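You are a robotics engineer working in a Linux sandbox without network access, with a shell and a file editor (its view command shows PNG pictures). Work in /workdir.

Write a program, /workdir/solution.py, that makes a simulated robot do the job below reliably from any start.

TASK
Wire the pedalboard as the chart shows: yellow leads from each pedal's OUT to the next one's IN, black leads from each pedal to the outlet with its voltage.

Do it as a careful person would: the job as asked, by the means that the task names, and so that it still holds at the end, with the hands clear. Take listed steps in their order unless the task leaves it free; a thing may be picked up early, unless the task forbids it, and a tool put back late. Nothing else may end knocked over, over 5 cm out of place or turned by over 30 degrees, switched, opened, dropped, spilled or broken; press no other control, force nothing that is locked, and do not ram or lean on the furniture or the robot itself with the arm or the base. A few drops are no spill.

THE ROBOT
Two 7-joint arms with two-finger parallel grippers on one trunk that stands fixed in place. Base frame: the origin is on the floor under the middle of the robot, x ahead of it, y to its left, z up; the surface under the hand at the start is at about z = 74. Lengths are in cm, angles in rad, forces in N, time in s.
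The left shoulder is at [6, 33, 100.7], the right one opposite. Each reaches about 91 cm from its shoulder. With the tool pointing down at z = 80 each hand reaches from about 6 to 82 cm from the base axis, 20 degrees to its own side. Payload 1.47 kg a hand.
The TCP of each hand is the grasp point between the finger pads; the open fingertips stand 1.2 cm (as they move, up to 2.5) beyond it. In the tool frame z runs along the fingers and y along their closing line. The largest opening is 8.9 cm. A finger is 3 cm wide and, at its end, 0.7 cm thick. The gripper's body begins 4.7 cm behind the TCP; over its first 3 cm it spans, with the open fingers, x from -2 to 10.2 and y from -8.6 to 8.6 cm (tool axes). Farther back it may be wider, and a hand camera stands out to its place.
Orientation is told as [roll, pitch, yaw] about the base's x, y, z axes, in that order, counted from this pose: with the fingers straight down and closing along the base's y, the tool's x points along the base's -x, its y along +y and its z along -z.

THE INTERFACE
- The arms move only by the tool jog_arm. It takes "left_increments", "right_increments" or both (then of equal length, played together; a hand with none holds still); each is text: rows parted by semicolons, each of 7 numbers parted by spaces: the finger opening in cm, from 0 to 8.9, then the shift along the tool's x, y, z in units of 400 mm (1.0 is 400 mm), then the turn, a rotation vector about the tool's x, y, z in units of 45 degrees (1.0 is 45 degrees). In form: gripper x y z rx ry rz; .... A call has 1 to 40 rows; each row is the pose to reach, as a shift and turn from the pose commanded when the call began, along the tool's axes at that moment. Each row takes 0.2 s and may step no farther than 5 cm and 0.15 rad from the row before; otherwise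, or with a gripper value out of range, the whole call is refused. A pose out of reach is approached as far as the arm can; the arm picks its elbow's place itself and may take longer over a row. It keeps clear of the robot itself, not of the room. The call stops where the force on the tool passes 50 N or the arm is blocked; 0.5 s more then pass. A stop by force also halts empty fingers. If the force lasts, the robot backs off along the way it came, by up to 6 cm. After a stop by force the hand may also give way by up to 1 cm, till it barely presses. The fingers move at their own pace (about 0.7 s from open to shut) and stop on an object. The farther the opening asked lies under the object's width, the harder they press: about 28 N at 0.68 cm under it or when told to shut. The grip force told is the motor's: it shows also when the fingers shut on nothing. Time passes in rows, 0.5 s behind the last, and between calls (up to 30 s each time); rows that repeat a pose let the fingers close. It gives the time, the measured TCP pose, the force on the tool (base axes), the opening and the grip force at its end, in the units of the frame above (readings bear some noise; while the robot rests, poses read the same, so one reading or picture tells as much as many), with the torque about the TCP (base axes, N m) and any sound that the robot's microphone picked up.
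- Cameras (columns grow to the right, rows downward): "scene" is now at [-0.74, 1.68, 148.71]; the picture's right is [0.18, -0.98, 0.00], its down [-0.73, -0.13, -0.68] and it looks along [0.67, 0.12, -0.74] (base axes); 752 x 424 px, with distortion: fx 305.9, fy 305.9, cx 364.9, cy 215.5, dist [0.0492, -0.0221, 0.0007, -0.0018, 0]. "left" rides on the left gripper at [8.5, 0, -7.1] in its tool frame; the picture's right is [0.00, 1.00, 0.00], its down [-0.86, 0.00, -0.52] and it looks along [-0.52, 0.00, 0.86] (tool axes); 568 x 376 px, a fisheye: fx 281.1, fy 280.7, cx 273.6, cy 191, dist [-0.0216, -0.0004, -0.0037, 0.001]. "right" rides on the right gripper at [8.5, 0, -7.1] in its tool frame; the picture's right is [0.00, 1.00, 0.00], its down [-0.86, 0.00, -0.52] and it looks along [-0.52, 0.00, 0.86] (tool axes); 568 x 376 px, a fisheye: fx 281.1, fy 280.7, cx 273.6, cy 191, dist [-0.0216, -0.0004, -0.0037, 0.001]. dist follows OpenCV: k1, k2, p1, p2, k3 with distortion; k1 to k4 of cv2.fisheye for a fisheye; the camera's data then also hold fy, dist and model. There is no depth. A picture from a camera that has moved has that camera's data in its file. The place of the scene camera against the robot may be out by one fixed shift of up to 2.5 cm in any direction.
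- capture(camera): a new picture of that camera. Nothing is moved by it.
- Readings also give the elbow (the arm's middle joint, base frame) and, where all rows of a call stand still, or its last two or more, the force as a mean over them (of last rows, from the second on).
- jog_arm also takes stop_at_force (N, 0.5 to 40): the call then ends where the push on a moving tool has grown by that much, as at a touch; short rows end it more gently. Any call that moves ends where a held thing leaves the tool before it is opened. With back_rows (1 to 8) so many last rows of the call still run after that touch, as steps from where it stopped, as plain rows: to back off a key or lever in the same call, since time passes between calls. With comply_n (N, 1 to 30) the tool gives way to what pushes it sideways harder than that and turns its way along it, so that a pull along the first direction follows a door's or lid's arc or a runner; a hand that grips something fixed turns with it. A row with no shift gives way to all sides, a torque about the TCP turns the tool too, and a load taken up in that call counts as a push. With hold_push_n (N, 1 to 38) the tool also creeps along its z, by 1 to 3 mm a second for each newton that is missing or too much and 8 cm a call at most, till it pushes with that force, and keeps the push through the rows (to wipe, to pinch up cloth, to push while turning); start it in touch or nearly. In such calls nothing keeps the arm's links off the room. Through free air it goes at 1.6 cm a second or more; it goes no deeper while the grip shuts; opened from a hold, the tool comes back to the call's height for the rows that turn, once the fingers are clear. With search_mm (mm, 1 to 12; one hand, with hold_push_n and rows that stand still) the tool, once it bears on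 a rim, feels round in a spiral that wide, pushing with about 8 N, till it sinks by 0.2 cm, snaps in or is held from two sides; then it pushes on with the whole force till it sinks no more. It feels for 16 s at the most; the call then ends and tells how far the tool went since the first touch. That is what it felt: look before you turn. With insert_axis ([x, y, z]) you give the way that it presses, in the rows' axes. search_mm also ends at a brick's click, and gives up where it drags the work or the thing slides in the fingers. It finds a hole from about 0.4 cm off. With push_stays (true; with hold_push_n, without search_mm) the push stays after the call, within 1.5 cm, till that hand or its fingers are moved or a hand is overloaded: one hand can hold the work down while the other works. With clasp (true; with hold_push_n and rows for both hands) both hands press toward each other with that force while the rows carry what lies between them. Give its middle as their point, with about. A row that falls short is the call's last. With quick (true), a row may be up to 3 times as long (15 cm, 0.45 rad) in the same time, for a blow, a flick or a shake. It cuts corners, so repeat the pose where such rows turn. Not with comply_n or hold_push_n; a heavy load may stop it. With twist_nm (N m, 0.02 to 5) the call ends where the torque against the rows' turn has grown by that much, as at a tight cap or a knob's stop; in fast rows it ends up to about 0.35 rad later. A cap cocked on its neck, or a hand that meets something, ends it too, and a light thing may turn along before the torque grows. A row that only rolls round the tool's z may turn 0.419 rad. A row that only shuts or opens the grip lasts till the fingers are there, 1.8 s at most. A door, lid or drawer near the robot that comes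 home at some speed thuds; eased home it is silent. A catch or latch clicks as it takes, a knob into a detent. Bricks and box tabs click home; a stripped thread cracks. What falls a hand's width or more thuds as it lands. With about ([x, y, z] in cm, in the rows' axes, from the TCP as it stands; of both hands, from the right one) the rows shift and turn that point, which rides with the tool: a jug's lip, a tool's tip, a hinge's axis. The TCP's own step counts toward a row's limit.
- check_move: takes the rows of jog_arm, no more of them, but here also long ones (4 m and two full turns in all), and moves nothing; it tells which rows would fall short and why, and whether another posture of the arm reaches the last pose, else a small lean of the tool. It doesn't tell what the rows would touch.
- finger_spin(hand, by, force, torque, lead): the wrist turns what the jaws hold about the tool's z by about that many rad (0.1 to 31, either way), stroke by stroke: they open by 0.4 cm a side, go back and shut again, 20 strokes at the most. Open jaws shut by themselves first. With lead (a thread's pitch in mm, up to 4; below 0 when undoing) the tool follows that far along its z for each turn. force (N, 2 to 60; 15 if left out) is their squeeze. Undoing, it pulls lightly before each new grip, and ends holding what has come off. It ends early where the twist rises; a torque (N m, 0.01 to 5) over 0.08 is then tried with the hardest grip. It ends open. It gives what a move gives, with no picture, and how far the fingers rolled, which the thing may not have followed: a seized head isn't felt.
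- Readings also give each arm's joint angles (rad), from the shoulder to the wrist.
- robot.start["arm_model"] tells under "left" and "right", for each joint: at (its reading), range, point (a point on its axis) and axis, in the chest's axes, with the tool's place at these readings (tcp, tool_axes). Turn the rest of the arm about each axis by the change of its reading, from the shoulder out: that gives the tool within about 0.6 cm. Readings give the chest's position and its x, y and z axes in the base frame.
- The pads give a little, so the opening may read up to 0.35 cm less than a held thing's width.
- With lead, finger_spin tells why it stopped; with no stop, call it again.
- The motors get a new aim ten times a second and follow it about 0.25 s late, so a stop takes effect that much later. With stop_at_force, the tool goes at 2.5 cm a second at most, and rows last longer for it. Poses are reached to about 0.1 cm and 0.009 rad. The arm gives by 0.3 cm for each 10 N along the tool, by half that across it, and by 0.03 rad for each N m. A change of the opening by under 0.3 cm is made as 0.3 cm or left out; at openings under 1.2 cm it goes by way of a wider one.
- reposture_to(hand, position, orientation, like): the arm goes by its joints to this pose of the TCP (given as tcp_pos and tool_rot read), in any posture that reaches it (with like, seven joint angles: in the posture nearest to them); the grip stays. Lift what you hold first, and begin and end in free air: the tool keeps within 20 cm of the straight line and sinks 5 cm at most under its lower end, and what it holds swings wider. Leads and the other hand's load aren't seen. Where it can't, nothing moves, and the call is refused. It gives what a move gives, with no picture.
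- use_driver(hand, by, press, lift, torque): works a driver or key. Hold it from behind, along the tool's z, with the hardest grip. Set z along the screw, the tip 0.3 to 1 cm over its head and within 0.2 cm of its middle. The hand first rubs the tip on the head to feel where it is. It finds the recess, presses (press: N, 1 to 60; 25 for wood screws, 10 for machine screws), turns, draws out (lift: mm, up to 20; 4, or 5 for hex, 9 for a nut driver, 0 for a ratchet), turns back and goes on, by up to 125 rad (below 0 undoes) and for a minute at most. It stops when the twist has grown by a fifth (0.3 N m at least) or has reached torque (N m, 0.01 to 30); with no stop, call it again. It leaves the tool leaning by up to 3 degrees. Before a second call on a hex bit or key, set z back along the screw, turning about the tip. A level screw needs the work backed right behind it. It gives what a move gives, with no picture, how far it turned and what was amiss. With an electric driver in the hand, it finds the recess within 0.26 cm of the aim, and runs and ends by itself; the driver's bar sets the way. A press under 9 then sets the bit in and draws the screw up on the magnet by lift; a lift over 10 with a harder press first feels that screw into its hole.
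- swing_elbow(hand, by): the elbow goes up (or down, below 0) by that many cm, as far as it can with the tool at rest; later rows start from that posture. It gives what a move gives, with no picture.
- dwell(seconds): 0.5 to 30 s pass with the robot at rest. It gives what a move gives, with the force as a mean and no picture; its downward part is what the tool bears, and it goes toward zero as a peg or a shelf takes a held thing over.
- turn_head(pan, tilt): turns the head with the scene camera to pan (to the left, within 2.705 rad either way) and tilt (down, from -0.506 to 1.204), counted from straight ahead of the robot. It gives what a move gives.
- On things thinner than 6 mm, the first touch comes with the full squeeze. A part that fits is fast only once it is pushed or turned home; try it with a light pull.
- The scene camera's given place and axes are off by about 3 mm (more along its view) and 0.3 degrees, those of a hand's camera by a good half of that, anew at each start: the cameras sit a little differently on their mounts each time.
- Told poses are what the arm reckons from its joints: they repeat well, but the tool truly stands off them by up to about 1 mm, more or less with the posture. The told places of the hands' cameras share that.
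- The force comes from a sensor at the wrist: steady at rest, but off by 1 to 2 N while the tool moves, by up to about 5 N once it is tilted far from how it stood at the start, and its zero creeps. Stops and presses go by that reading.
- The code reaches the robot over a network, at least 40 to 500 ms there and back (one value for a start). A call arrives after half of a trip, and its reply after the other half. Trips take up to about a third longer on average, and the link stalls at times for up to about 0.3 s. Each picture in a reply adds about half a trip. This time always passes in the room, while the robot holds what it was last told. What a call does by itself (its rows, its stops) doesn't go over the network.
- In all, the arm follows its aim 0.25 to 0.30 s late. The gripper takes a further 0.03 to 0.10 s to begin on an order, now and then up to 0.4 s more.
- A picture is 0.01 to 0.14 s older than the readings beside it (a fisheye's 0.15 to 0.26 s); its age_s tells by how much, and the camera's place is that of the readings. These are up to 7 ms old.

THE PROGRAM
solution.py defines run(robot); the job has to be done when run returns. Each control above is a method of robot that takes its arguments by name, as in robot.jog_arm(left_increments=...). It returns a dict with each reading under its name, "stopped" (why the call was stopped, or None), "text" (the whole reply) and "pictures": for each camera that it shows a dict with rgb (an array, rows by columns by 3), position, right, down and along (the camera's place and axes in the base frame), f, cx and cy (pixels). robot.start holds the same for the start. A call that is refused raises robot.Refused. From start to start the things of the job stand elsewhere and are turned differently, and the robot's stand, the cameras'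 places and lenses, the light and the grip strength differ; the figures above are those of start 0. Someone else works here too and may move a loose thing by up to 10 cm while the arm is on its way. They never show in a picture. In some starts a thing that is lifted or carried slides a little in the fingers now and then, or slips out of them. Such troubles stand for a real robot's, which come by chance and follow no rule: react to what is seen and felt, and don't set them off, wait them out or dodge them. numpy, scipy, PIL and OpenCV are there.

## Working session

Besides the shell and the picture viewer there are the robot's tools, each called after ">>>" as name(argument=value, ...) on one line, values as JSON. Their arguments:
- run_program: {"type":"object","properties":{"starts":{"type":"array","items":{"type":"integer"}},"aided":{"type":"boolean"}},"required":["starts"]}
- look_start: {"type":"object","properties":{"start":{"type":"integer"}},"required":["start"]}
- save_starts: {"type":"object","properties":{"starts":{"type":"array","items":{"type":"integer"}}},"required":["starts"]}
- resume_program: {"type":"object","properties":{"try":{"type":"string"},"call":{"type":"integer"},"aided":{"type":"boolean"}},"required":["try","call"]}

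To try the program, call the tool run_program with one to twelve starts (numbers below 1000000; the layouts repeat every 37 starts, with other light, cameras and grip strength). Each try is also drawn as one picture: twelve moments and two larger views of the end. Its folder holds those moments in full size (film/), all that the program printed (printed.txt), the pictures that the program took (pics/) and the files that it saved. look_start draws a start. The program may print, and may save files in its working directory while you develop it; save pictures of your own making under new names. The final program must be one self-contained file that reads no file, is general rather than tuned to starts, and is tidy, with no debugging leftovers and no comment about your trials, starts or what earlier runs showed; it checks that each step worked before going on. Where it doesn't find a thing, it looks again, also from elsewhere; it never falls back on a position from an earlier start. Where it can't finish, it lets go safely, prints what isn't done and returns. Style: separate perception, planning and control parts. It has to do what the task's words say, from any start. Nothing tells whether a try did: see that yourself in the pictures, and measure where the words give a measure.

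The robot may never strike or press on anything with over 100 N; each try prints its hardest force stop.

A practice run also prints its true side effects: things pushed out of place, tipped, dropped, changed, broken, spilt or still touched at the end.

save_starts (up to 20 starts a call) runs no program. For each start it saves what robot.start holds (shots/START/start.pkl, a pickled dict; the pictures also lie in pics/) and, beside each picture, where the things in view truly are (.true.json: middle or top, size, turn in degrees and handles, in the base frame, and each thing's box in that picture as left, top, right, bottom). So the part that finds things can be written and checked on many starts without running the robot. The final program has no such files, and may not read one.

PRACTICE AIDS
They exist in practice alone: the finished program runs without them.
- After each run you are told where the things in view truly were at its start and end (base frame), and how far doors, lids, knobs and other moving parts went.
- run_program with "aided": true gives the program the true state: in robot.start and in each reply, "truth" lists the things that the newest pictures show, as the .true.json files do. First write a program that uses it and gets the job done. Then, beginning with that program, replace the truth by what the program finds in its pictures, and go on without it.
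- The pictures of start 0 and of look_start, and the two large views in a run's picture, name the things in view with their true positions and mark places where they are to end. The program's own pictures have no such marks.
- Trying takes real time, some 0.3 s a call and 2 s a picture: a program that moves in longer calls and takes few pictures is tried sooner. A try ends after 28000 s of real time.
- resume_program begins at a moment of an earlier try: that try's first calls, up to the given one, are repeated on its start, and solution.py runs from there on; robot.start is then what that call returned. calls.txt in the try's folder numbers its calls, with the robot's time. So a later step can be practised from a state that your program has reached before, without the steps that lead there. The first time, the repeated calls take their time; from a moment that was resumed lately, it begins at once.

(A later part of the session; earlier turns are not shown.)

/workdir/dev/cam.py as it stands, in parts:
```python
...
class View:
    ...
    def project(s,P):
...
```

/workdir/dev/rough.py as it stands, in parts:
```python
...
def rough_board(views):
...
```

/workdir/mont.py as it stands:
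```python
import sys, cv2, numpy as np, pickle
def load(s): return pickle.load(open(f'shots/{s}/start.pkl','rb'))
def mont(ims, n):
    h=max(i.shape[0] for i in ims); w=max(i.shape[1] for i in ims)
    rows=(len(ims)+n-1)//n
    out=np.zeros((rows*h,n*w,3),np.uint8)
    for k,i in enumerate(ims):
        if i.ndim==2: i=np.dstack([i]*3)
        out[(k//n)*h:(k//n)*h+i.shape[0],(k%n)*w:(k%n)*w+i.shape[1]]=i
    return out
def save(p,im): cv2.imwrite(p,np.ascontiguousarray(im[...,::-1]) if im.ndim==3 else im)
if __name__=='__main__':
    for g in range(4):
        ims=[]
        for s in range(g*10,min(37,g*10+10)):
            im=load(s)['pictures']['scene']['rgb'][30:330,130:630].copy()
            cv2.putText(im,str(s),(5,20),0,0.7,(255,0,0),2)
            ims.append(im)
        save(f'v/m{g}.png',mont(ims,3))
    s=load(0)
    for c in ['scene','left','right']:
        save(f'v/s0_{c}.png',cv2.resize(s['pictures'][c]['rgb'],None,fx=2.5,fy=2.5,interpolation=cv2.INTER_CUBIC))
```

>>> run_program(starts=[0,1,2,3,4,5,6,7,8,9,10,11])

```text
start 0: the program ran to its end; ended at 10 s after 10 calls; force stops 0; side effects: none; picture: runs/006_start0/film.png
truly, at the start (base frame, cm): patch lead middle [55.6, 20.5, 74.3]; patch plug middle [50.6, 28.7, 74.7], turned -2.0 degrees; patch plug middle [54.4, 30.0, 74.7], turned -14.0 degrees; patch lead middle [56.6, 3.3, 74.3]; patch plug middle [50.4, 10.6, 74.7], turned 7.0 degrees; patch plug middle [53.9, 12.5, 74.7], turned -4.0 degrees; patch lead middle [63.9, -14.8, 74.3]; patch plug middle [60.0, -6.1, 74.7], turned -15.0 degrees; patch plug middle [63.9, -5.3, 74.7], turned -29.0 degrees; power lead middle [63.6, 48.9, 74.3]; power plug middle [53.9, 46.3, 74.6], turned 76.0 degrees; power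 plug middle [53.6, 50.3, 74.6], turned -22.0 degrees; power lead middle [70.7, 39.8, 74.2]; power plug middle [63.8, 32.2, 74.6], turned 95.0 degrees; power plug middle [63.1, 36.2, 74.6], turned -74.0 degrees; power lead middle [65.8, -23.4, 74.6]
truly, at the end (base frame, cm): patch lead middle [55.6, 20.5, 74.3]; patch plug middle [50.6, 28.7, 74.7], turned -2.0 degrees; patch plug middle [54.4, 30.0, 74.7], turned -14.0 degrees; patch lead middle [56.6, 3.3, 74.3]; patch plug middle [50.4, 10.6, 74.7], turned 7.0 degrees; patch plug middle [53.9, 12.5, 74.7], turned -4.0 degrees; patch lead middle [63.9, -14.8, 74.3]; patch plug middle [60.0, -6.1, 74.7], turned -15.0 degrees; patch plug middle [63.9, -5.3, 74.7], turned -29.0 degrees; power lead middle [63.6, 48.9, 74.3]; power plug middle [53.6, 50.3, 74.6], turned -22.0 degrees; power lead middle [70.7, 39.8, 74.2]; power plug middle [63.8, 32.2, 74.6], turned 95.0 degrees; power plug middle [63.1, 36.2, 74.6], turned -74.0 degrees; power lead middle [65.8, -23.4, 74.6]; power plug middle [58.7, -16.4, 74.6], turned 48.0 degrees
both 23 5.2 None [([54.05, 35.94, 99.0], [0.002, 0.551, 3.141]), ([54.04, -10.0, 98.98], [-0.005, 0.552, 3.136])]
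board 2.4909915924072266 70.0 13.5 0.0
both 3 7.1 None [([57.99, 37.54, 88.01], [0.004, 0.55, 3.14]), ([57.95, -10.57, 87.97], [0.006, 0.548, -3.142])]
both 5 9.7 None [([61.05, 31.57, 83.98], [-0.015, 1.1, 2.936]), ([60.98, -4.46, 84.05], [-0.005, 1.098, -2.941])]
real 1798412457.5925975 1798412474.473494

start 1: the program ran to its end; ended at 13 s after 10 calls; force stops 0; side effects: none; picture: runs/006_start1/film.png
truly, at the start (base frame, cm): patch lead middle [34.8, 10.6, 74.3]; patch plug middle [36.9, 19.9, 74.7], turned -42.0 degrees; patch plug middle [40.6, 18.2, 74.7], turned -38.0 degrees; patch lead middle [43.5, -1.7, 74.3]; patch plug middle [37.6, 5.9, 74.7], turned -34.0 degrees; patch plug middle [41.2, 7.6, 74.7], turned 10.0 degrees; patch lead middle [46.8, -21.5, 74.3]; patch plug middle [43.2, -13.6, 74.7], turned 17.0 degrees; patch plug middle [46.7, -11.8, 74.7], turned -147.0 degrees; power lead middle [51.0, 43.3, 74.3]; power plug middle [42.0, 38.7, 74.6], turned 88.0 degrees; power plug middle [40.9, 42.5, 74.6], turned -10.0 degrees; power lead middle [60.7, 30.4, 74.2]; power plug middle [53.3, 23.3, 74.6], turned 115.0 degrees; power plug middle [51.3, 26.8, 74.6], turned -49.0 degrees; power lead middle [60.5, -27.5, 74.3]
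truly, at the end (base frame, cm): patch lead middle [34.8, 10.6, 74.3]; patch plug middle [36.9, 19.9, 74.7], turned -42.0 degrees; patch plug middle [40.6, 18.2, 74.7], turned -38.0 degrees; patch lead middle [43.5, -1.7, 74.3]; patch plug middle [37.6, 5.9, 74.7], turned -34.0 degrees; patch plug middle [41.2, 7.6, 74.7], turned 10.0 degrees; patch lead middle [46.8, -21.5, 74.3]; patch plug middle [43.2, -13.6, 74.7], turned 17.0 degrees; patch plug middle [46.7, -11.8, 74.7], turned -147.0 degrees; power lead middle [51.0, 43.3, 74.3]; power lead middle [60.7, 30.4, 74.2]; power plug middle [53.3, 23.3, 74.6], turned 115.0 degrees; power plug middle [51.3, 26.8, 74.6], turned -49.0 degrees; power lead middle [60.5, -27.5, 74.3]; power plug middle [50.8, -24.5, 74.6], turned 60.0 degrees; power plug middle [52.7, -21.0, 74.6], turned -99.0 degrees
both 23 5.5 None [([54.0, 35.97, 98.96], [0.0, 0.55, -3.14]), ([54.01, -9.99, 98.98], [-0.003, 0.548, 3.14])]
board 2.4554593563079834 62.5 3.5 -0.026179938779914945
both 4 8.8 None [([51.14, 27.78, 88.06], [-0.005, 0.552, 3.112]), ([49.77, -20.22, 88.0], [0.002, 0.55, 3.117])]
both 5 12.1 None [([53.87, 21.78, 83.92], [0.019, 1.1, 2.934]), ([53.19, -14.27, 84.01], [0.002, 1.101, -2.969])]
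real 1798412481.3171873 1798412503.636579

start 2: the program ran to its end; ended at 16 s after 10 calls; force stops 0; side effects: none; picture: runs/006_start2/film.png
truly, at the start (base frame, cm): patch lead middle [51.9, 24.3, 74.3]; patch plug middle [51.3, 33.9, 74.7], turned -27.0 degrees; patch plug middle [55.2, 33.3, 74.7], turned -45.0 degrees; patch lead middle [47.9, -0.6, 74.3]; patch plug middle [46.7, 8.9, 74.7], turned -24.0 degrees; patch plug middle [50.6, 8.6, 74.7], turned -41.0 degrees; patch lead middle [53.6, -28.7, 74.3]; patch plug middle [51.2, -19.6, 74.7], turned -7.0 degrees; patch plug middle [55.2, -19.2, 74.7], turned -112.0 degrees; power lead middle [69.1, 41.7, 74.3]; power plug middle [59.0, 40.6, 74.6], turned 67.0 degrees; power plug middle [59.4, 44.6, 74.6], turned -31.0 degrees; power lead middle [74.5, 31.7, 74.2]; power plug middle [64.2, 31.8, 74.6], turned 66.0 degrees; power plug middle [65.6, 35.5, 74.6], turned -100.0 degrees; power lead middle [71.7, -21.9, 74.3]
truly, at the end (base frame, cm): patch lead middle [51.9, 24.3, 74.3]; patch lead middle [47.9, -0.6, 74.3]; patch plug middle [46.7, 8.9, 74.7], turned -24.0 degrees; patch plug middle [50.6, 8.6, 74.7], turned -41.0 degrees; patch plug middle [55.2, -19.2, 74.7], turned -112.0 degrees; power lead middle [69.1, 41.7, 74.3]; power plug middle [59.0, 40.6, 74.6], turned 67.0 degrees; power plug middle [59.4, 44.6, 74.6], turned -31.0 degrees; power lead middle [74.5, 31.7, 74.2]; power plug middle [64.2, 31.8, 74.6], turned 66.0 degrees; power plug middle [65.6, 35.5, 74.6], turned -100.0 degrees; power lead middle [71.7, -21.9, 74.3]; power plug middle [61.6, -21.7, 74.6], turned 60.0 degrees; power plug middle [62.5, -17.8, 74.6], turned -40.0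 degrees; power lead middle [68.1, -28.9, 74.3]; power plug middle [58.2, -31.0, 74.6], turned 84.0 degrees
both 23 5.4 None [([53.97, 36.02, 98.97], [0.002, 0.552, -3.138]), ([54.0, -10.01, 99.0], [-0.003, 0.546, 3.141])]
board 2.227287530899048 71.0 3.5 0.0
both 4 9.4 None [([59.07, 27.52, 88.06], [-0.002, 0.554, -3.142]), ([58.98, -20.45, 88.09], [0.0, 0.551, -3.14])]
both 5 14.1 None [([61.86, 21.4, 84.02], [0.005, 1.094, 2.939]), ([62.06, -14.61, 83.92], [0.011, 1.102, -2.936])]
real 1798412478.3865864 1798412501.695571

start 3: the program ran to its end; ended at 12 s after 10 calls; force stops 0; side effects: none; picture: runs/006_start3/film.png
truly, at the start (base frame, cm): patch lead middle [54.2, 35.5, 74.3]; patch plug middle [52.2, 44.0, 74.7], turned 4.0 degrees; patch plug middle [56.0, 45.1, 74.7], turned -118.0 degrees; patch lead middle [47.8, 2.3, 74.3]; patch plug middle [49.9, 11.6, 74.7], turned -38.0 degrees; patch plug middle [53.6, 9.9, 74.7], turned -32.0 degrees; patch lead middle [49.0, -13.2, 74.3]; patch plug middle [44.8, -5.4, 74.7], turned 17.0 degrees; patch plug middle [48.3, -3.5, 74.8], turned -14.0 degrees; power lead middle [76.4, 54.9, 74.2]; power plug middle [67.8, 49.6, 74.6], turned 93.0 degrees; power plug middle [66.4, 53.3, 74.6], turned -22.0 degrees; power lead middle [67.9, 34.6, 74.2]; power plug middle [57.8, 34.2, 74.6], turned 79.0 degrees; power plug middle [58.5, 38.0, 74.6], turned -89.0 degrees; power lead middle [62.0, -8.9, 74.2]
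truly, at the end (base frame, cm): patch lead middle [54.2, 35.5, 74.3]; patch plug middle [56.0, 45.1, 74.7], turned -118.0 degrees; patch lead middle [47.8, 2.3, 74.3]; patch plug middle [49.9, 11.6, 74.7], turned -38.0 degrees; patch plug middle [53.6, 9.9, 74.7], turned -32.0 degrees; patch lead middle [49.0, -13.2, 74.3]; patch plug middle [44.8, -5.4, 74.7], turned 17.0 degrees; patch plug middle [48.3, -3.5, 74.8], turned -14.0 degrees; power lead middle [76.4, 54.9, 74.2]; power plug middle [67.8, 49.6, 74.6], turned 93.0 degrees; power plug middle [66.4, 53.3, 74.6], turned -22.0 degrees; power lead middle [67.9, 34.6, 74.2]; power plug middle [57.8, 34.2, 74.6], turned 79.0 degrees; power plug middle [58.5, 38.0, 74.6], turned -89.0 degrees; power lead middle [62.0, -8.9, 74.2]; power plug middle [54.9, -16.1, 74.6], turned 114.0 degrees
both 23 5.3 None [([53.97, 35.94, 98.99], [-0.003, 0.551, 3.14]), ([54.02, -9.98, 99.06], [-0.004, 0.552, 3.138])]
board 2.802353620529175 65.5 12.5 0.0
both 3 7.2 None [([53.55, 36.52, 87.99], [0.005, 0.55, -3.142]), ([53.4, -11.55, 87.92], [-0.002, 0.55, 3.14])]
both 5 11.9 None [([56.48, 30.41, 83.93], [-0.011, 1.099, 2.937]), ([56.47, -5.5, 83.98], [0.012, 1.096, -2.927])]
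real 1798412455.814738 1798412477.7657564

start 4: the program ran to its end; ended at 11 s after 10 calls; force stops 0; side effects: none; picture: runs/006_start4/film.png
truly, at the start (base frame, cm): patch lead middle [33.9, 35.8, 74.3]; patch plug middle [36.4, 45.0, 74.7], turned -46.0 degrees; patch plug middle [39.9, 43.1, 74.7], turned -77.0 degrees; patch lead middle [51.9, 19.2, 74.3]; patch plug middle [49.1, 28.4, 74.7], turned -14.0 degrees; patch plug middle [53.1, 28.7, 74.7], turned -32.0 degrees; patch lead middle [46.9, -16.8, 74.3]; patch plug middle [42.7, -8.2, 74.7], turned -8.0 degrees; patch plug middle [46.6, -7.2, 74.7], turned -18.0 degrees; power lead middle [71.8, 48.6, 74.3]; power plug middle [62.0, 51.1, 74.6], turned 46.0 degrees; power plug middle [63.8, 54.7, 74.6], turned -57.0 degrees; power lead middle [62.8, 41.8, 74.2]; power plug middle [53.8, 36.7, 74.6], turned 90.0 degrees; power plug middle [53.6, 40.7, 74.6], turned -86.0 degrees; power lead middle [63.6, -15.6, 74.2]
truly, at the end (base frame, cm): patch lead middle [33.9, 35.8, 74.3]; patch lead middle [51.9, 19.2, 74.3]; patch plug middle [49.1, 28.4, 74.7], turned -14.0 degrees; patch plug middle [53.1, 28.7, 74.7], turned -32.0 degrees; patch lead middle [46.9, -16.8, 74.3]; patch plug middle [42.7, -8.2, 74.7], turned -8.0 degrees; patch plug middle [46.6, -7.2, 74.7], turned -18.0 degrees; power lead middle [71.8, 48.6, 74.3]; power plug middle [62.0, 51.1, 74.6], turned 46.0 degrees; power plug middle [63.8, 54.7, 74.6], turned -57.0 degrees; power lead middle [62.8, 41.8, 74.2]; power plug middle [53.8, 36.7, 74.6], turned 90.0 degrees; power plug middle [53.6, 40.7, 74.6], turned -86.0 degrees; power lead middle [63.6, -15.6, 74.2]; power plug middle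 [55.1, -19.4, 74.6], turned 111.0 degrees; power plug middle [53.2, -15.9, 74.6], turned -42.0 degrees
both 23 5.2 None [([53.99, 35.94, 98.93], [0.005, 0.548, -3.135]), ([54.02, -10.0, 99.0], [0.002, 0.553, -3.138])]
board 2.7596282958984375 59.5 12.5 0.0
both 3 8.0 None [([47.57, 36.67, 88.13], [0.002, 0.548, -3.141]), ([47.39, -11.46, 87.95], [-0.005, 0.546, 3.133])]
both 5 10.9 None [([50.42, 30.45, 83.87], [-0.012, 1.103, 2.927]), ([50.5, -5.54, 84.05], [0.009, 1.096, -2.931])]
real 1798412480.220459 1798412500.2598715

start 5: the program ran to its end; ended at 10 s after 10 calls; force stops 0; side effects: none; picture: runs/006_start5/film.png
truly, at the start (base frame, cm): patch lead middle [48.2, 24.6, 74.3]; patch plug middle [44.6, 33.5, 74.7], turned -9.0 degrees; patch plug middle [48.5, 34.2, 74.7], turned -26.0 degrees; patch lead middle [55.2, 7.9, 74.3]; patch plug middle [55.7, 17.4, 74.7], turned -35.0 degrees; patch plug middle [59.6, 16.3, 74.7], turned -52.0 degrees; patch lead middle [39.9, -20.5, 74.3]; patch plug middle [43.7, -11.7, 74.7], turned -54.0 degrees; patch plug middle [46.9, -14.0, 74.7], turned -71.0 degrees; power lead middle [74.3, 44.4, 74.3]; power plug middle [64.5, 42.1, 74.6], turned 74.0 degrees; power plug middle [64.3, 46.1, 74.6], turned -24.0 degrees; power lead middle [64.4, 31.5, 74.3]; power plug middle [54.8, 28.4, 74.6], turned 79.0 degrees; power plug middle [54.3, 32.4, 74.6], turned -19.0 degrees; power lead middle [67.5, -16.3, 74.3]
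truly, at the end (base frame, cm): patch lead middle [48.2, 24.6, 74.3]; patch lead middle [55.2, 7.9, 74.3]; patch plug middle [55.7, 17.4, 74.7], turned -35.0 degrees; patch plug middle [59.6, 16.3, 74.7], turned -52.0 degrees; patch lead middle [39.9, -20.5, 74.3]; patch plug middle [43.7, -11.7, 74.7], turned -54.0 degrees; patch plug middle [46.9, -14.0, 74.7], turned -71.0 degrees; power lead middle [74.3, 44.4, 74.3]; power plug middle [64.5, 42.1, 74.6], turned 74.0 degrees; power plug middle [64.3, 46.1, 74.6], turned -24.0 degrees; power lead middle [64.4, 31.5, 74.3]; power plug middle [54.8, 28.4, 74.6], turned 79.0 degrees; power plug middle [54.3, 32.4, 74.6], turned -19.0 degrees; power lead middle [67.5, -16.3, 74.3]; power plug middle [59.8, -22.9, 74.6], turned 101.0 degrees; power plug middle [57.9, -19.3, 74.6], turned 3.0 degrees
both 23 5.2 None [([54.0, 35.95, 98.98], [0.0, 0.552, 3.14]), ([53.97, -10.02, 98.98], [0.0, 0.553, -3.14])]
board 2.4013309478759766 64.5 2.5 0.0
both 4 7.1 None [([52.57, 26.52, 88.09], [-0.002, 0.552, 3.142]), ([52.45, -21.5, 88.01], [0.0, 0.544, -3.14])]
both 5 9.9 None [([55.39, 20.56, 83.88], [0.003, 1.094, 2.946]), ([55.59, -15.43, 84.07], [0.0, 1.101, -2.946])]
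real 1798412479.7975519 1798412497.4276037

start 6: the program ran to its end; ended at 11 s after 10 calls; force stops 0; side effects: none; picture: runs/006_start6/film.png
truly, at the start (base frame, cm): patch lead middle [46.8, 5.0, 74.3]; patch plug middle [49.2, 14.2, 74.7], turned -48.0 degrees; patch plug middle [52.8, 12.4, 74.7], turned -60.0 degrees; patch lead middle [48.5, -9.0, 74.3]; patch plug middle [48.8, 0.5, 74.7], turned -27.0 degrees; patch plug middle [52.7, -0.4, 74.7], turned -23.0 degrees; patch lead middle [54.4, -22.6, 74.3]; patch plug middle [49.3, -15.0, 74.8], turned 0.0 degrees; patch plug middle [52.7, -13.0, 74.7], turned -121.0 degrees; power lead middle [56.9, 35.5, 74.3]; power plug middle [46.8, 36.3, 74.6], turned 56.0 degrees; power plug middle [47.9, 40.2, 74.6], turned -42.0 degrees; power lead middle [64.1, 27.2, 74.3]; power plug middle [54.5, 24.1, 74.6], turned 79.0 degrees; power plug middle [54.1, 28.1, 74.6], turned 32.0 degrees; power lead middle [67.2, -29.3, 74.2]
truly, at the end (base frame, cm): patch lead middle [46.8, 5.0, 74.3]; patch plug middle [49.2, 14.2, 74.7], turned -48.0 degrees; patch plug middle [52.8, 12.4, 74.7], turned -60.0 degrees; patch lead middle [48.5, -9.0, 74.3]; patch plug middle [48.8, 0.5, 74.7], turned -27.0 degrees; patch plug middle [52.7, -0.4, 74.7], turned -23.0 degrees; patch lead middle [54.4, -22.6, 74.3]; patch plug middle [49.3, -15.0, 74.8], turned 0.0 degrees; patch plug middle [52.7, -13.0, 74.7], turned -121.0 degrees; power lead middle [56.9, 35.5, 74.3]; power plug middle [46.8, 36.3, 74.6], turned 56.0 degrees; power plug middle [47.9, 40.2, 74.6], turned -42.0 degrees; power lead middle [64.1, 27.2, 74.3]; power plug middle [54.5, 24.1, 74.6], turned 79.0 degrees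; power lead middle [67.2, -29.3, 74.2]; power plug middle [59.0, -27.3, 74.6], turned -86.0 degrees
both 23 5.2 None [([53.95, 35.99, 98.97], [0.003, 0.548, -3.136]), ([54.03, -10.0, 98.98], [-0.004, 0.55, 3.138])]
board 2.142634868621826 67.0 -2.0 -0.026179938779914945
both 5 8.0 None [([55.6, 22.37, 87.96], [-0.002, 0.551, 3.112]), ([54.46, -25.6, 88.16], [0.002, 0.551, 3.122])]
both 5 11.2 None [([58.51, 16.19, 84.09], [-0.003, 1.096, 2.91]), ([57.45, -19.86, 83.85], [0.005, 1.096, -2.967])]
real 1798412455.7914374 1798412475.0634084

start 7: the program ran to its end; ended at 13 s after 10 calls; force stops 0; side effects: none; picture: runs/006_start7/film.png
truly, at the start (base frame, cm): patch lead middle [54.1, 32.9, 74.3]; patch plug middle [49.8, 41.5, 74.7], turned -5.0 degrees; patch plug middle [53.7, 42.5, 74.7], turned -22.0 degrees; patch lead middle [58.3, -2.9, 74.3]; patch plug middle [58.7, 6.7, 74.7], turned -32.0 degrees; patch plug middle [62.6, 5.7, 74.7], turned -23.0 degrees; patch lead middle [57.2, -14.4, 74.3]; patch plug middle [50.2, -7.9, 74.7], turned 13.0 degrees; patch plug middle [53.5, -5.6, 74.7], turned 3.0 degrees; power lead middle [63.2, 52.6, 74.3]; power plug middle [53.1, 52.3, 74.6], turned 63.0 degrees; power plug middle [53.8, 56.2, 74.6], turned -36.0 degrees; power lead middle [72.1, 38.2, 74.3]; power plug middle [62.5, 34.8, 74.6], turned 81.0 degrees; power plug middle [62.0, 38.8, 74.6], turned -20.0 degrees; power lead middle [69.9, -12.1, 74.2]
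truly, at the end (base frame, cm): patch lead middle [54.1, 32.9, 74.3]; patch plug middle [49.8, 41.5, 74.7], turned -5.0 degrees; patch plug middle [53.7, 42.5, 74.7], turned -22.0 degrees; patch lead middle [58.3, -2.9, 74.3]; patch plug middle [58.7, 6.7, 74.7], turned -32.0 degrees; patch plug middle [62.6, 5.7, 74.7], turned -23.0 degrees; patch lead middle [57.2, -14.4, 74.3]; patch plug middle [53.5, -5.6, 74.7], turned 3.0 degrees; power lead middle [63.2, 52.6, 74.3]; power plug middle [53.8, 56.2, 74.6], turned -36.0 degrees; power lead middle [72.1, 38.2, 74.3]; power plug middle [62.5, 34.8, 74.6], turned 81.0 degrees; power plug middle [62.0, 38.8, 74.6], turned -20.0 degrees; power lead middle [69.9, -12.1, 74.2]; power plug middle [59.9, -9.8, 74.6], turned 50.0 degrees; power plug middle [61.7, -6.3, 74.7], turned -42.0 degrees
both 23 5.6 None [([53.97, 35.97, 99.04], [0.0, 0.553, 3.14]), ([54.01, -10.02, 99.0], [0.001, 0.552, -3.138])]
board 2.5154125690460205 70.5 13.5 -0.07853981633974483
both 3 8.8 None [([60.49, 38.38, 87.99], [0.0, 0.548, 3.063]), ([56.61, -9.47, 88.03], [-0.003, 0.551, 3.058])]
both 5 11.8 None [([62.9, 32.14, 83.96], [-0.004, 1.101, 2.862]), ([60.11, -3.72, 83.97], [-0.003, 1.096, -3.018])]
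real 1798412432.1200063 1798412454.7443085

start 8: the program ran to its end; ended at 10 s after 10 calls; force stops 0; side effects: none; picture: runs/006_start8/film.png
truly, at the start (base frame, cm): patch lead middle [43.9, 24.1, 74.3]; patch plug middle [45.9, 33.5, 74.7], turned -43.0 degrees; patch plug middle [49.6, 31.8, 74.7], turned -61.0 degrees; patch lead middle [58.3, 16.3, 74.3]; patch plug middle [57.0, 25.8, 74.7], turned -23.0 degrees; patch plug middle [61.0, 25.5, 74.7], turned -41.0 degrees; patch lead middle [41.1, -14.7, 74.3]; patch plug middle [40.8, -5.1, 74.7], turned -29.0 degrees; patch plug middle [44.7, -5.8, 74.7], turned -46.0 degrees; power lead middle [54.9, 50.0, 74.3]; power plug middle [46.0, 45.1, 74.6], turned 90.0 degrees; power plug middle [44.8, 48.9, 74.6], turned -8.0 degrees; power lead middle [67.4, 41.0, 74.3]; power plug middle [57.6, 38.4, 74.6], turned 76.0 degrees; power plug middle [57.4, 42.4, 74.6], turned -22.0 degrees; power lead middle [63.6, -9.5, 74.3]
truly, at the end (base frame, cm): patch lead middle [43.9, 24.1, 74.3]; patch plug middle [45.9, 33.5, 74.7], turned -43.0 degrees; patch plug middle [49.6, 31.8, 74.7], turned -61.0 degrees; patch lead middle [58.3, 16.3, 74.3]; patch plug middle [57.0, 25.8, 74.7], turned -23.0 degrees; patch plug middle [61.0, 25.5, 74.7], turned -41.0 degrees; patch lead middle [41.1, -14.7, 74.3]; patch plug middle [40.8, -5.1, 74.7], turned -29.0 degrees; patch plug middle [44.7, -5.8, 74.7], turned -46.0 degrees; power lead middle [54.9, 50.0, 74.3]; power plug middle [44.8, 48.9, 74.6], turned -8.0 degrees; power lead middle [67.4, 41.0, 74.3]; power plug middle [57.6, 38.4, 74.6], turned 76.0 degrees; power plug middle [57.4, 42.4, 74.6], turned -22.0 degrees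; power lead middle [63.6, -9.5, 74.3]; power plug middle [56.3, -16.5, 74.6], turned 104.0 degrees
both 23 5.2 None [([54.01, 35.95, 98.93], [0.002, 0.553, -3.138]), ([54.04, -10.01, 98.97], [-0.002, 0.55, 3.138])]
board 2.698890447616577 65.5 8.0 0.0
both 3 7.2 None [([53.4, 32.05, 88.03], [0.0, 0.55, 3.141]), ([53.43, -16.0, 88.01], [0.0, 0.55, 3.14])]
both 5 9.4 None [([56.53, 25.98, 84.02], [0.002, 1.094, 2.941]), ([56.5, -10.06, 84.0], [-0.005, 1.096, -2.939])]
real 1798412431.1608584 1798412449.4468057

start 9: the program ran to its end; ended at 10 s after 10 calls; force stops 0; side effects: none; picture: runs/006_start9/film.png
truly, at the start (base frame, cm): patch lead middle [53.0, 34.7, 74.3]; patch plug middle [50.0, 43.8, 74.7], turned -13.0 degrees; patch plug middle [54.0, 44.2, 74.7], turned -31.0 degrees; patch lead middle [47.8, 13.9, 74.3]; patch plug middle [51.0, 22.9, 74.7], turned -51.0 degrees; patch plug middle [54.4, 20.8, 74.7], turned -68.0 degrees; patch lead middle [60.1, -9.7, 74.3]; patch plug middle [60.4, -0.3, 74.7], turned -23.0 degrees; patch plug middle [64.3, -1.0, 74.7], turned -166.0 degrees; power lead middle [75.8, 60.0, 74.2]; power plug middle [66.7, 55.5, 74.6], turned 88.0 degrees; power plug middle [65.7, 59.4, 74.6], turned -28.0 degrees; power lead middle [69.8, 31.5, 74.3]; power plug middle [60.4, 35.1, 74.6], turned 40.0 degrees; power plug middle [62.5, 38.5, 74.6], turned -58.0 degrees; power lead middle [73.8, -14.6, 74.2]
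truly, at the end (base frame, cm): patch lead middle [53.0, 34.7, 74.3]; patch plug middle [50.0, 43.8, 74.7], turned -13.0 degrees; patch plug middle [54.0, 44.2, 74.7], turned -31.0 degrees; patch lead middle [47.8, 13.9, 74.3]; patch plug middle [51.0, 22.9, 74.7], turned -51.0 degrees; patch plug middle [54.4, 20.8, 74.7], turned -68.0 degrees; patch lead middle [60.1, -9.7, 74.3]; patch plug middle [60.4, -0.3, 74.7], turned -23.0 degrees; patch plug middle [64.3, -1.0, 74.7], turned -166.0 degrees; power lead middle [75.8, 60.0, 74.2]; power plug middle [66.7, 55.5, 74.6], turned 88.0 degrees; power plug middle [65.7, 59.4, 74.6], turned -28.0 degrees; power lead middle [69.8, 31.5, 74.3]; power plug middle [60.4, 35.1, 74.6], turned 40.0 degrees; power plug middle [62.5, 38.5, 74.6], turned -58.0 degrees; power lead middle [73.8, -14.6, 74.2]
both 23 5.3 None [([54.08, 36.05, 99.02], [0.007, 0.55, -3.136]), ([54.0, -10.04, 98.99], [-0.002, 0.551, 3.139])]
board 2.6815719604492188 69.0 17.5 0.0
both 3 7.5 None [([56.93, 41.59, 88.04], [-0.002, 0.551, 3.138]), ([57.03, -6.45, 88.01], [0.0, 0.548, 3.142])]
both 5 9.9 None [([60.03, 35.48, 84.0], [-0.014, 1.1, 2.929]), ([59.92, -0.51, 83.99], [-0.006, 1.103, -2.95])]
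real 1798412432.0403295 1798412451.572381

start 10: the program ran to its end; ended at 13 s after 10 calls; force stops 0; side effects: none; picture: runs/006_start10/film.png
truly, at the start (base frame, cm): patch lead middle [45.4, 14.9, 74.3]; patch plug middle [47.5, 24.2, 74.7], turned -44.0 degrees; patch plug middle [51.1, 22.5, 74.7], turned -62.0 degrees; patch lead middle [58.8, 3.2, 74.3]; patch plug middle [57.5, 12.7, 74.7], turned -27.0 degrees; patch plug middle [61.5, 12.4, 74.7], turned -34.0 degrees; patch lead middle [55.2, -14.2, 74.4]; patch plug middle [55.8, -6.3, 74.7], turned -66.0 degrees; patch plug middle [59.8, -5.9, 74.7], turned -7.0 degrees; power lead middle [64.6, 42.3, 74.3]; power plug middle [54.5, 42.8, 74.6], turned -70.0 degrees; power plug middle [55.5, 46.7, 74.6], turned -87.0 degrees; power lead middle [71.8, 38.2, 74.4]; power plug middle [62.7, 33.6, 74.6], turned -72.0 degrees; power plug middle [61.6, 38.0, 74.6], turned -87.0 degrees; power lead middle [68.0, -16.1, 74.2]
truly, at the end (base frame, cm): patch lead middle [45.4, 14.9, 74.3]; patch plug middle [47.5, 24.2, 74.7], turned -44.0 degrees; patch plug middle [51.1, 22.5, 74.7], turned -62.0 degrees; patch lead middle [58.8, 3.2, 74.3]; patch plug middle [57.5, 12.7, 74.7], turned -27.0 degrees; patch plug middle [61.5, 12.4, 74.7], turned -34.0 degrees; patch lead middle [55.2, -14.2, 74.4]; patch plug middle [55.8, -6.3, 74.7], turned -66.0 degrees; patch plug middle [59.8, -5.9, 74.7], turned -7.0 degrees; power lead middle [64.6, 42.3, 74.3]; power plug middle [55.5, 46.7, 74.6], turned -87.0 degrees; power lead middle [71.8, 38.2, 74.4]; power plug middle [62.7, 33.6, 74.6], turned -72.0 degrees; power plug middle [61.6, 38.0, 74.6], turned -87.0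 degrees; power lead middle [68.0, -16.1, 74.2]; power plug middle [57.9, -16.6, 74.6], turned 50.0 degrees
both 23 5.4 None [([53.99, 36.02, 98.93], [0.002, 0.546, 3.14]), ([54.01, -10.02, 99.02], [-0.002, 0.55, 3.14])]
board 2.441897392272949 69.0 8.0 0.0
both 3 8.8 None [([57.07, 32.02, 88.04], [0.0, 0.554, -3.14]), ([56.92, -16.01, 87.94], [0.0, 0.548, 3.141])]
both 5 12.0 None [([60.0, 26.0, 84.02], [0.005, 1.103, 2.948]), ([60.07, -10.01, 84.08], [0.007, 1.105, -2.932])]
real 1798412456.6672728 1798412478.273249

start 11: the program ran to its end; ended at 12 s after 10 calls; force stops 0; side effects: none; picture: runs/006_start11/film.png
truly, at the start (base frame, cm): patch lead middle [52.4, 37.4, 74.3]; patch plug middle [56.0, 46.2, 74.7], turned -54.0 degrees; patch plug middle [59.3, 44.0, 74.7], turned -71.0 degrees; patch lead middle [52.5, -2.2, 74.3]; patch plug middle [55.4, 6.9, 74.7], turned -49.0 degrees; patch plug middle [58.9, 4.9, 74.7], turned -66.0 degrees; patch lead middle [59.3, -14.2, 74.3]; patch plug middle [62.3, -6.0, 74.7], turned -31.0 degrees; patch plug middle [66.1, -7.3, 74.7], turned -131.0 degrees; power lead middle [79.7, 47.1, 74.3]; power plug middle [70.5, 51.3, 74.6], turned 35.0 degrees; power plug middle [72.9, 54.6, 74.6], turned -65.0 degrees; power lead middle [70.5, 38.3, 74.3]; power plug middle [61.9, 33.0, 74.6], turned 91.0 degrees; power plug middle [60.5, 36.7, 74.6], turned -9.0 degrees; power lead middle [73.1, -15.1, 74.2]
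truly, at the end (base frame, cm): patch lead middle [52.4, 37.4, 74.3]; patch lead middle [52.5, -2.2, 74.3]; patch plug middle [55.4, 6.9, 74.7], turned -49.0 degrees; patch plug middle [58.9, 4.9, 74.7], turned -66.0 degrees; patch lead middle [59.3, -14.2, 74.3]; patch plug middle [62.3, -6.0, 74.7], turned -31.0 degrees; patch plug middle [66.1, -7.3, 74.7], turned -131.0 degrees; power lead middle [79.7, 47.1, 74.3]; power plug middle [70.5, 51.3, 74.6], turned 35.0 degrees; power plug middle [72.9, 54.6, 74.6], turned -65.0 degrees; power lead middle [70.5, 38.3, 74.3]; power plug middle [61.9, 33.0, 74.6], turned 91.0 degrees; power plug middle [60.5, 36.7, 74.6], turned -9.0 degrees; power lead middle [73.1, -15.1, 74.2]; power plug middle [63.4, -17.8, 74.6], turned 90.0 degrees; power plug middle [63.1, -13.9, 74.6], turned -82.0 degrees
both 23 5.3 None [([53.96, 35.97, 99.02], [0.002, 0.548, 3.138]), ([54.0, -10.03, 99.0], [0.0, 0.55, -3.138])]
board 2.261962652206421 71.5 14.0 -0.05235987755982989
both 3 7.5 None [([60.82, 38.75, 87.93], [-0.003, 0.552, 3.093]), ([58.28, -9.32, 87.98], [-0.002, 0.55, 3.088])]
both 5 11.0 None [([63.48, 32.42, 84.09], [0.007, 1.1, 2.894]), ([61.66, -3.58, 83.93], [-0.005, 1.101, -3.0])]
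real 1798412430.295111 1798412451.0810833
```

```bash
cd /workdir; for d in $(ls -d runs/* | tail -12); do echo $d $(grep -E "^board|^real" $d/printed.txt); done
```

```text
runs/006_start0 board 2.4909915924072266 70.0 13.5 0.0 real 1798412457.5925975 1798412474.473494
runs/006_start1 board 2.4554593563079834 62.5 3.5 -0.026179938779914945 real 1798412481.3171873 1798412503.636579
runs/006_start10 board 2.441897392272949 69.0 8.0 0.0 real 1798412456.6672728 1798412478.273249
runs/006_start11 board 2.261962652206421 71.5 14.0 -0.05235987755982989 real 1798412430.295111 1798412451.0810833
runs/006_start2 board 2.227287530899048 71.0 3.5 0.0 real 1798412478.3865864 1798412501.695571
runs/006_start3 board 2.802353620529175 65.5 12.5 0.0 real 1798412455.814738 1798412477.7657564
runs/006_start4 board 2.7596282958984375 59.5 12.5 0.0 real 1798412480.220459 1798412500.2598715
runs/006_start5 board 2.4013309478759766 64.5 2.5 0.0 real 1798412479.7975519 1798412497.4276037
runs/006_start6 board 2.142634868621826 67.0 -2.0 -0.026179938779914945 real 1798412455.7914374 1798412475.0634084
runs/006_start7 board 2.5154125690460205 70.5 13.5 -0.07853981633974483 real 1798412432.1200063 1798412454.7443085
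runs/006_start8 board 2.698890447616577 65.5 8.0 0.0 real 1798412431.1608584 1798412449.4468057
runs/006_start9 board 2.6815719604492188 69.0 17.5 0.0 real 1798412432.0403295 1798412451.572381
```

```bash
cd /workdir; python3 - <<'E'
import pickle
from mont import *
ims=[]
for s in (2,6,11):
    sh=pickle.load(open(f'runs/006_start{s}/shots.pkl','rb'))
    ims+=[sh[i]['rgb'] for i in ((0,3,5) if s==2 else (1,4,6))]
save('v/a.png',mont(ims,3))
E
```

```text
(no output)
```

View /workdir/v/a.png

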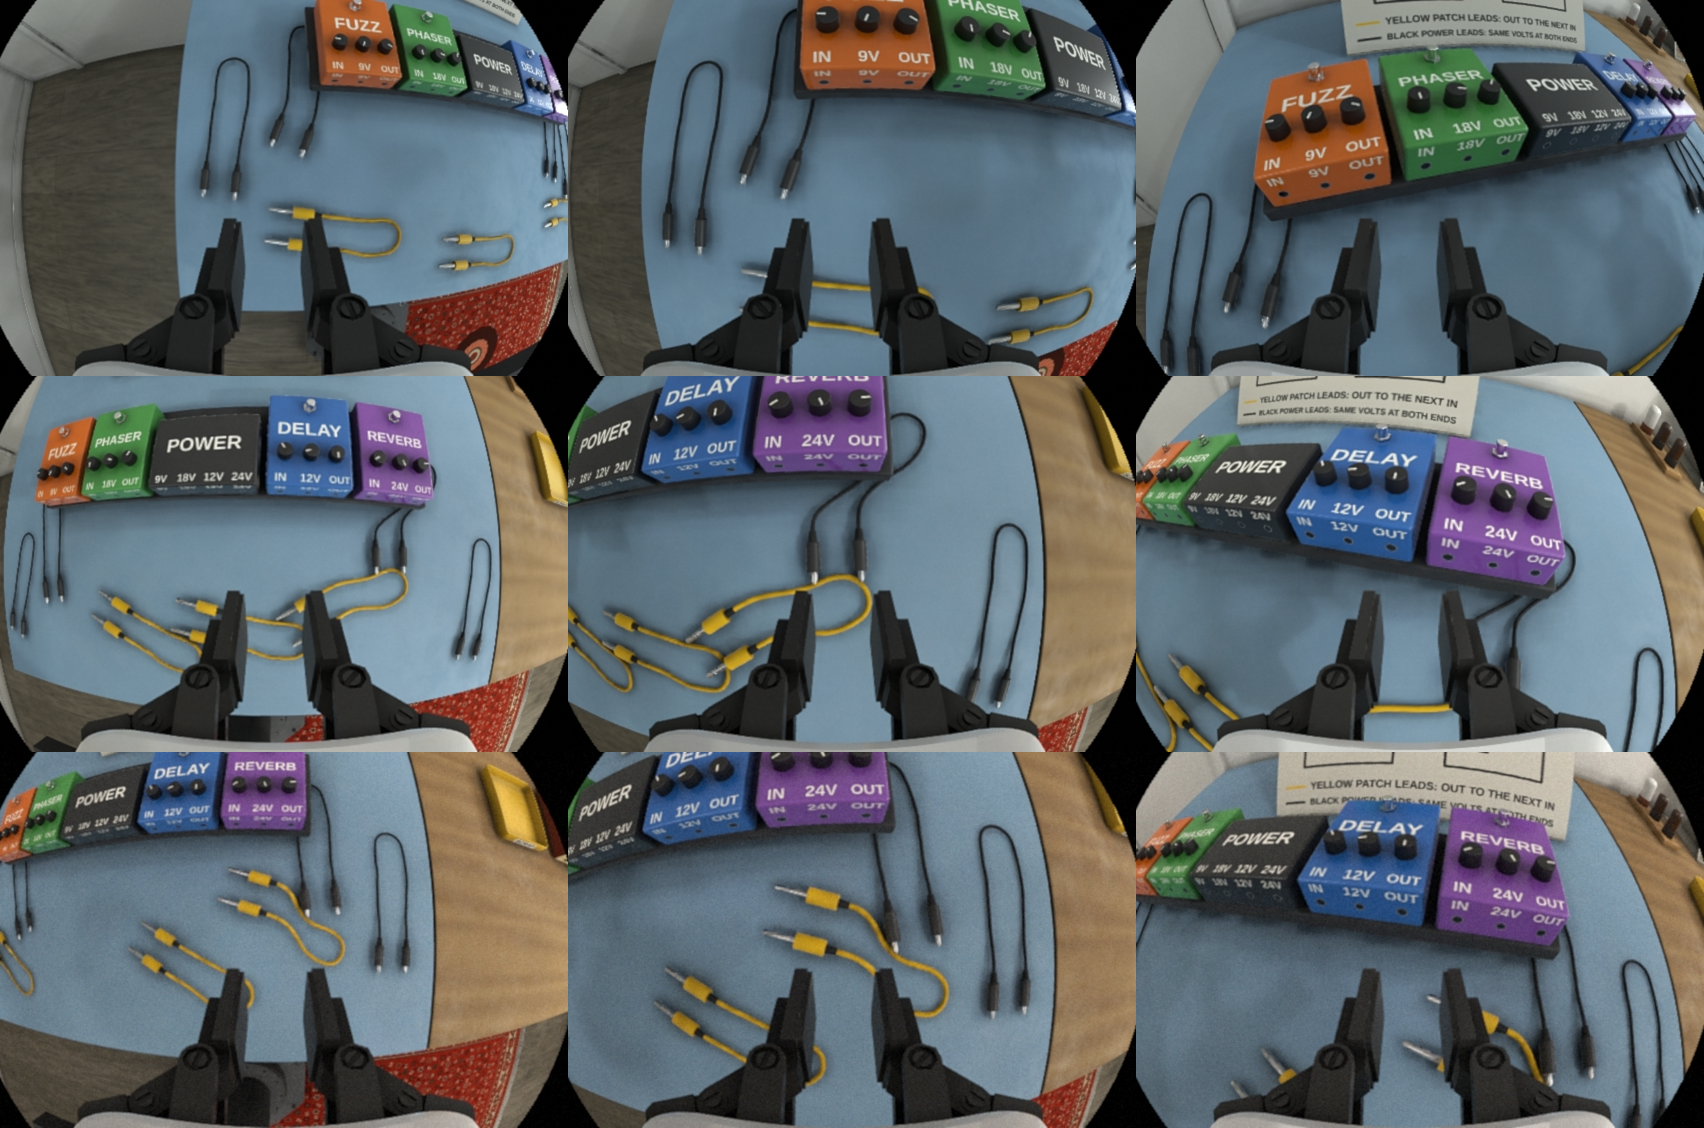

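```bash
cd /workdir; cat > dev/t_sock.py <<'E'
import sys,pickle; sys.path.insert(0,'/workdir/dev'); sys.path.insert(0,'/workdir')
from cam import *
from mont import *
from scipy.optimize import least_squares
exec(open('/workdir/dev/rough.py').read())
np.set_printoptions(precision=2,suppress=True,linewidth=200)
SV=[25.7,22.5,19.3,15.2,12,8.8,4.65,1.55,-1.55,-4.65,-8.8,-12,-15.2,-19.3,-22.5,-25.7]
def at(b,u,v,z):
    c,s=np.cos(b[2]),np.sin(b[2])
    return np.stack(np.broadcast_arrays(b[0]+u*c-v*s,b[1]+u*s+v*c,z),-1)
def patch(view,P):
    uv=view.project(P).astype(np.float32)
    return cv2.remap(view.rgb,uv[...,0],uv[...,1],cv2.INTER_CUBIC)
def holes(view,b,rad=1.3,s=20):
    out=[]
    g=np.arange(-2*s,2*s+1)/s
    for v in SV:
        if abs(v)<5: continue
        P=at(b,0,v-g[None,:],78.7-g[:,None])
        d=P[2*s,2*s]-view.pos; dist=np.linalg.norm(d)
        if d@[np.cos(b[2]),np.sin(b[2]),0]/dist<0.45 or dist>32: continue
        im=patch(view,P).astype(np.float32)
        col=np.median(im[s:3*s,s:3*s].reshape(-1,3),0); ch=col.argmax()
        a=im[...,ch]/max(col[ch],1)
        r=np.hypot(*np.meshgrid(g,g))[s:3*s+1,s:3*s+1]
        k=(r<0.3)/(r<0.3).sum()-((r>0.5)&(r<0.8))/((r>0.5)&(r<0.8)).sum()
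        sc=-cv2.filter2D(a,-1,k); sc[np.hypot(*np.meshgrid(g,g))>rad]=0
        i,j=np.unravel_index(sc.argmax(),sc.shape)
        if sc[i,j]<0.3: continue
        w=np.clip(sc-0.7*sc[i,j],0,None)*(np.hypot(*np.meshgrid(g-g[j],g-g[i]))<0.4)
        out.append((v,view.project((P*w[...,None]).sum((0,1))/w.sum()),sc[i,j]))
    return out
ims=[]
for s in range(12):
    sh=pickle.load(open(f'runs/006_start{s}/shots.pkl','rb')); V=[View(p) for p in sh]
    b=np.array(rough_board(V[:2])[1:])
    for i in (5,6):
        H=holes(V[i],b)
        f=lambda q: np.concatenate([V[i].project(at(q,0,v,q[3]+q[4]*v))-uv for v,uv,_ in H]+[[q[4]*100]])
        r=least_squares(f,[*b,78.7,0],loss='soft_l1',f_scale=0.3)
        print(s,i,len(H),r.x[:2],'%.4f'%r.x[2],'%.2f %.4f'%tuple(r.x[3:]),'rough err',b-r.x[:3],'res',r.fun[:-1:2])
        if s<2:
            S=30; q=r.x
            vv=np.arange(30,-30,-1/S); im=patch(V[i],at(q,0,vv[None,:],np.arange(82.5,74,-1/S)[:,None]+q[3]-78.7))
            im[::S,::4]=255; im[::4,::S]=255; ims.append(im)
    if s==1:
        for z,i in ((81,0),(81,1)):
            im=patch(V[i],at(q,np.arange(14,-2,-1/S)[:,None],vv[None,:],z)); im[::S,::4]=255; im[::4,::S]=255; ims+=[im[:255],im[255:]]
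save('v/a.png',mont(ims[2:],1))
E
python3 dev/t_sock.py
```

```text
0 5 6 [70.82 13.12] -0.0011 78.38 0.0002 rough err [-0.82  0.38  0.  ] res [ 0.22 -0.16 -0.43  0.37  0.17 -0.19]
0 6 6 [70.45 13.34] 0.0000 78.57 -0.0002 rough err [-0.45  0.16 -0.  ] res [ 0.16 -0.14 -0.37  0.51  0.14 -0.21]
1 5 6 [62.15  3.22] -0.0262 78.60 -0.0002 rough err [0.35 0.28 0.  ] res [ 0.12 -0.08 -0.45  0.58  0.12 -0.2 ]
1 6 6 [62.02  3.4 ] -0.0254 78.58 0.0002 rough err [ 0.48  0.1  -0.  ] res [ 0.13 -0.04 -0.53  0.44 -0.01 -0.05]
2 5 6 [71.37  3.15] 0.0216 78.75 0.0000 rough err [-0.37  0.35 -0.02] res [ 0.14 -0.1  -0.37  0.58  0.06 -0.13]
2 6 6 [71.53  3.32] 0.0161 78.71 0.0000 rough err [-0.53  0.18 -0.02] res [ 0.31 -0.22 -0.53  0.33  0.16 -0.15]
3 5 6 [65.22 12.58] 0.0076 78.53 0.0006 rough err [ 0.28 -0.08 -0.01] res [ 0.3  -0.17 -0.54  0.41  0.02 -0.05]
3 6 6 [65.16 12.68] 0.0041 78.96 -0.0003 rough err [ 0.34 -0.18 -0.  ] res [ 0.16 -0.14 -0.43  0.8   0.12 -0.21]
4 5 6 [59.65 12.98] -0.0005 78.24 0.0004 rough err [-0.15 -0.48  0.  ] res [ 0.25 -0.15 -0.61  0.38  0.12 -0.13]
4 6 6 [59.63 13.06] -0.0023 78.58 -0.0004 rough err [-0.13 -0.56  0.  ] res [ 0.13 -0.14 -0.3   0.59  0.16 -0.28]
5 5 6 [64.64  2.26] 0.0104 78.72 -0.0008 rough err [-0.14  0.24 -0.01] res [ 0.03 -0.03 -0.26  0.7   0.15 -0.36]
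5 6 6 [64.5   2.64] 0.0021 78.65 -0.0000 rough err [ 0.   -0.14 -0.  ] res [ 0.13 -0.07 -0.47  0.37  0.12 -0.17]
6 5 6 [66.49 -1.93] -0.0329 78.82 0.0002 rough err [ 0.51 -0.07  0.01] res [ 0.23 -0.16 -0.47  0.53  0.08 -0.13]
6 6 6 [66.66 -1.86] -0.0307 78.62 -0.0004 rough err [ 0.34 -0.14  0.  ] res [ 0.09 -0.05 -0.42  0.51  0.13 -0.22]
7 5 6 [70.89 13.33] -0.0810 78.76 -0.0002 rough err [-0.39  0.17  0.  ] res [ 0.1  -0.07 -0.39  0.62  0.1  -0.19]
7 6 6 [70.69 13.54] -0.0850 78.82 -0.0003 rough err [-0.19 -0.04  0.01] res [ 0.11 -0.07 -0.51  0.59  0.12 -0.2 ]
8 5 6 [65.51  8.01] 0.0133 78.79 -0.0005 rough err [-0.01 -0.01 -0.01] res [ 0.09 -0.08 -0.32  0.65  0.15 -0.29]
8 6 6 [65.19  8.03] 0.0134 78.82 -0.0007 rough err [ 0.31 -0.03 -0.01] res [ 0.07 -0.07 -0.34  0.62  0.17 -0.32]
9 5 6 [69.15 17.68] -0.0051 78.48 0.0002 rough err [-0.15 -0.18  0.01] res [ 0.25 -0.18 -0.53  0.47  0.13 -0.17]
9 6 6 [69.24 17.94] -0.0028 78.55 -0.0000 rough err [-0.24 -0.44  0.  ] res [ 0.16 -0.1  -0.54  0.48  0.09 -0.14]
10 5 6 [69.15  8.3 ] -0.0027 78.83 0.0007 rough err [-0.15 -0.3   0.  ] res [ 0.34 -0.17 -0.62  0.26  0.09 -0.08]
10 6 6 [69.09  8.12] -0.0008 78.65 -0.0003 rough err [-0.09 -0.12  0.  ] res [ 0.09 -0.04 -0.45  0.43  0.12 -0.19]
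11 5 6 [72.61 13.5 ] -0.0280 78.27 0.0000 rough err [-1.11  0.5  -0.02] res [ 0.14 -0.09 -0.46  0.45  0.14 -0.2 ]
11 6 6 [72.11 13.79] -0.0408 78.78 -0.0012 rough err [-0.61  0.21 -0.01] res [  0.12  -0.13  -0.55   0.7    0.57 -13.96]
```

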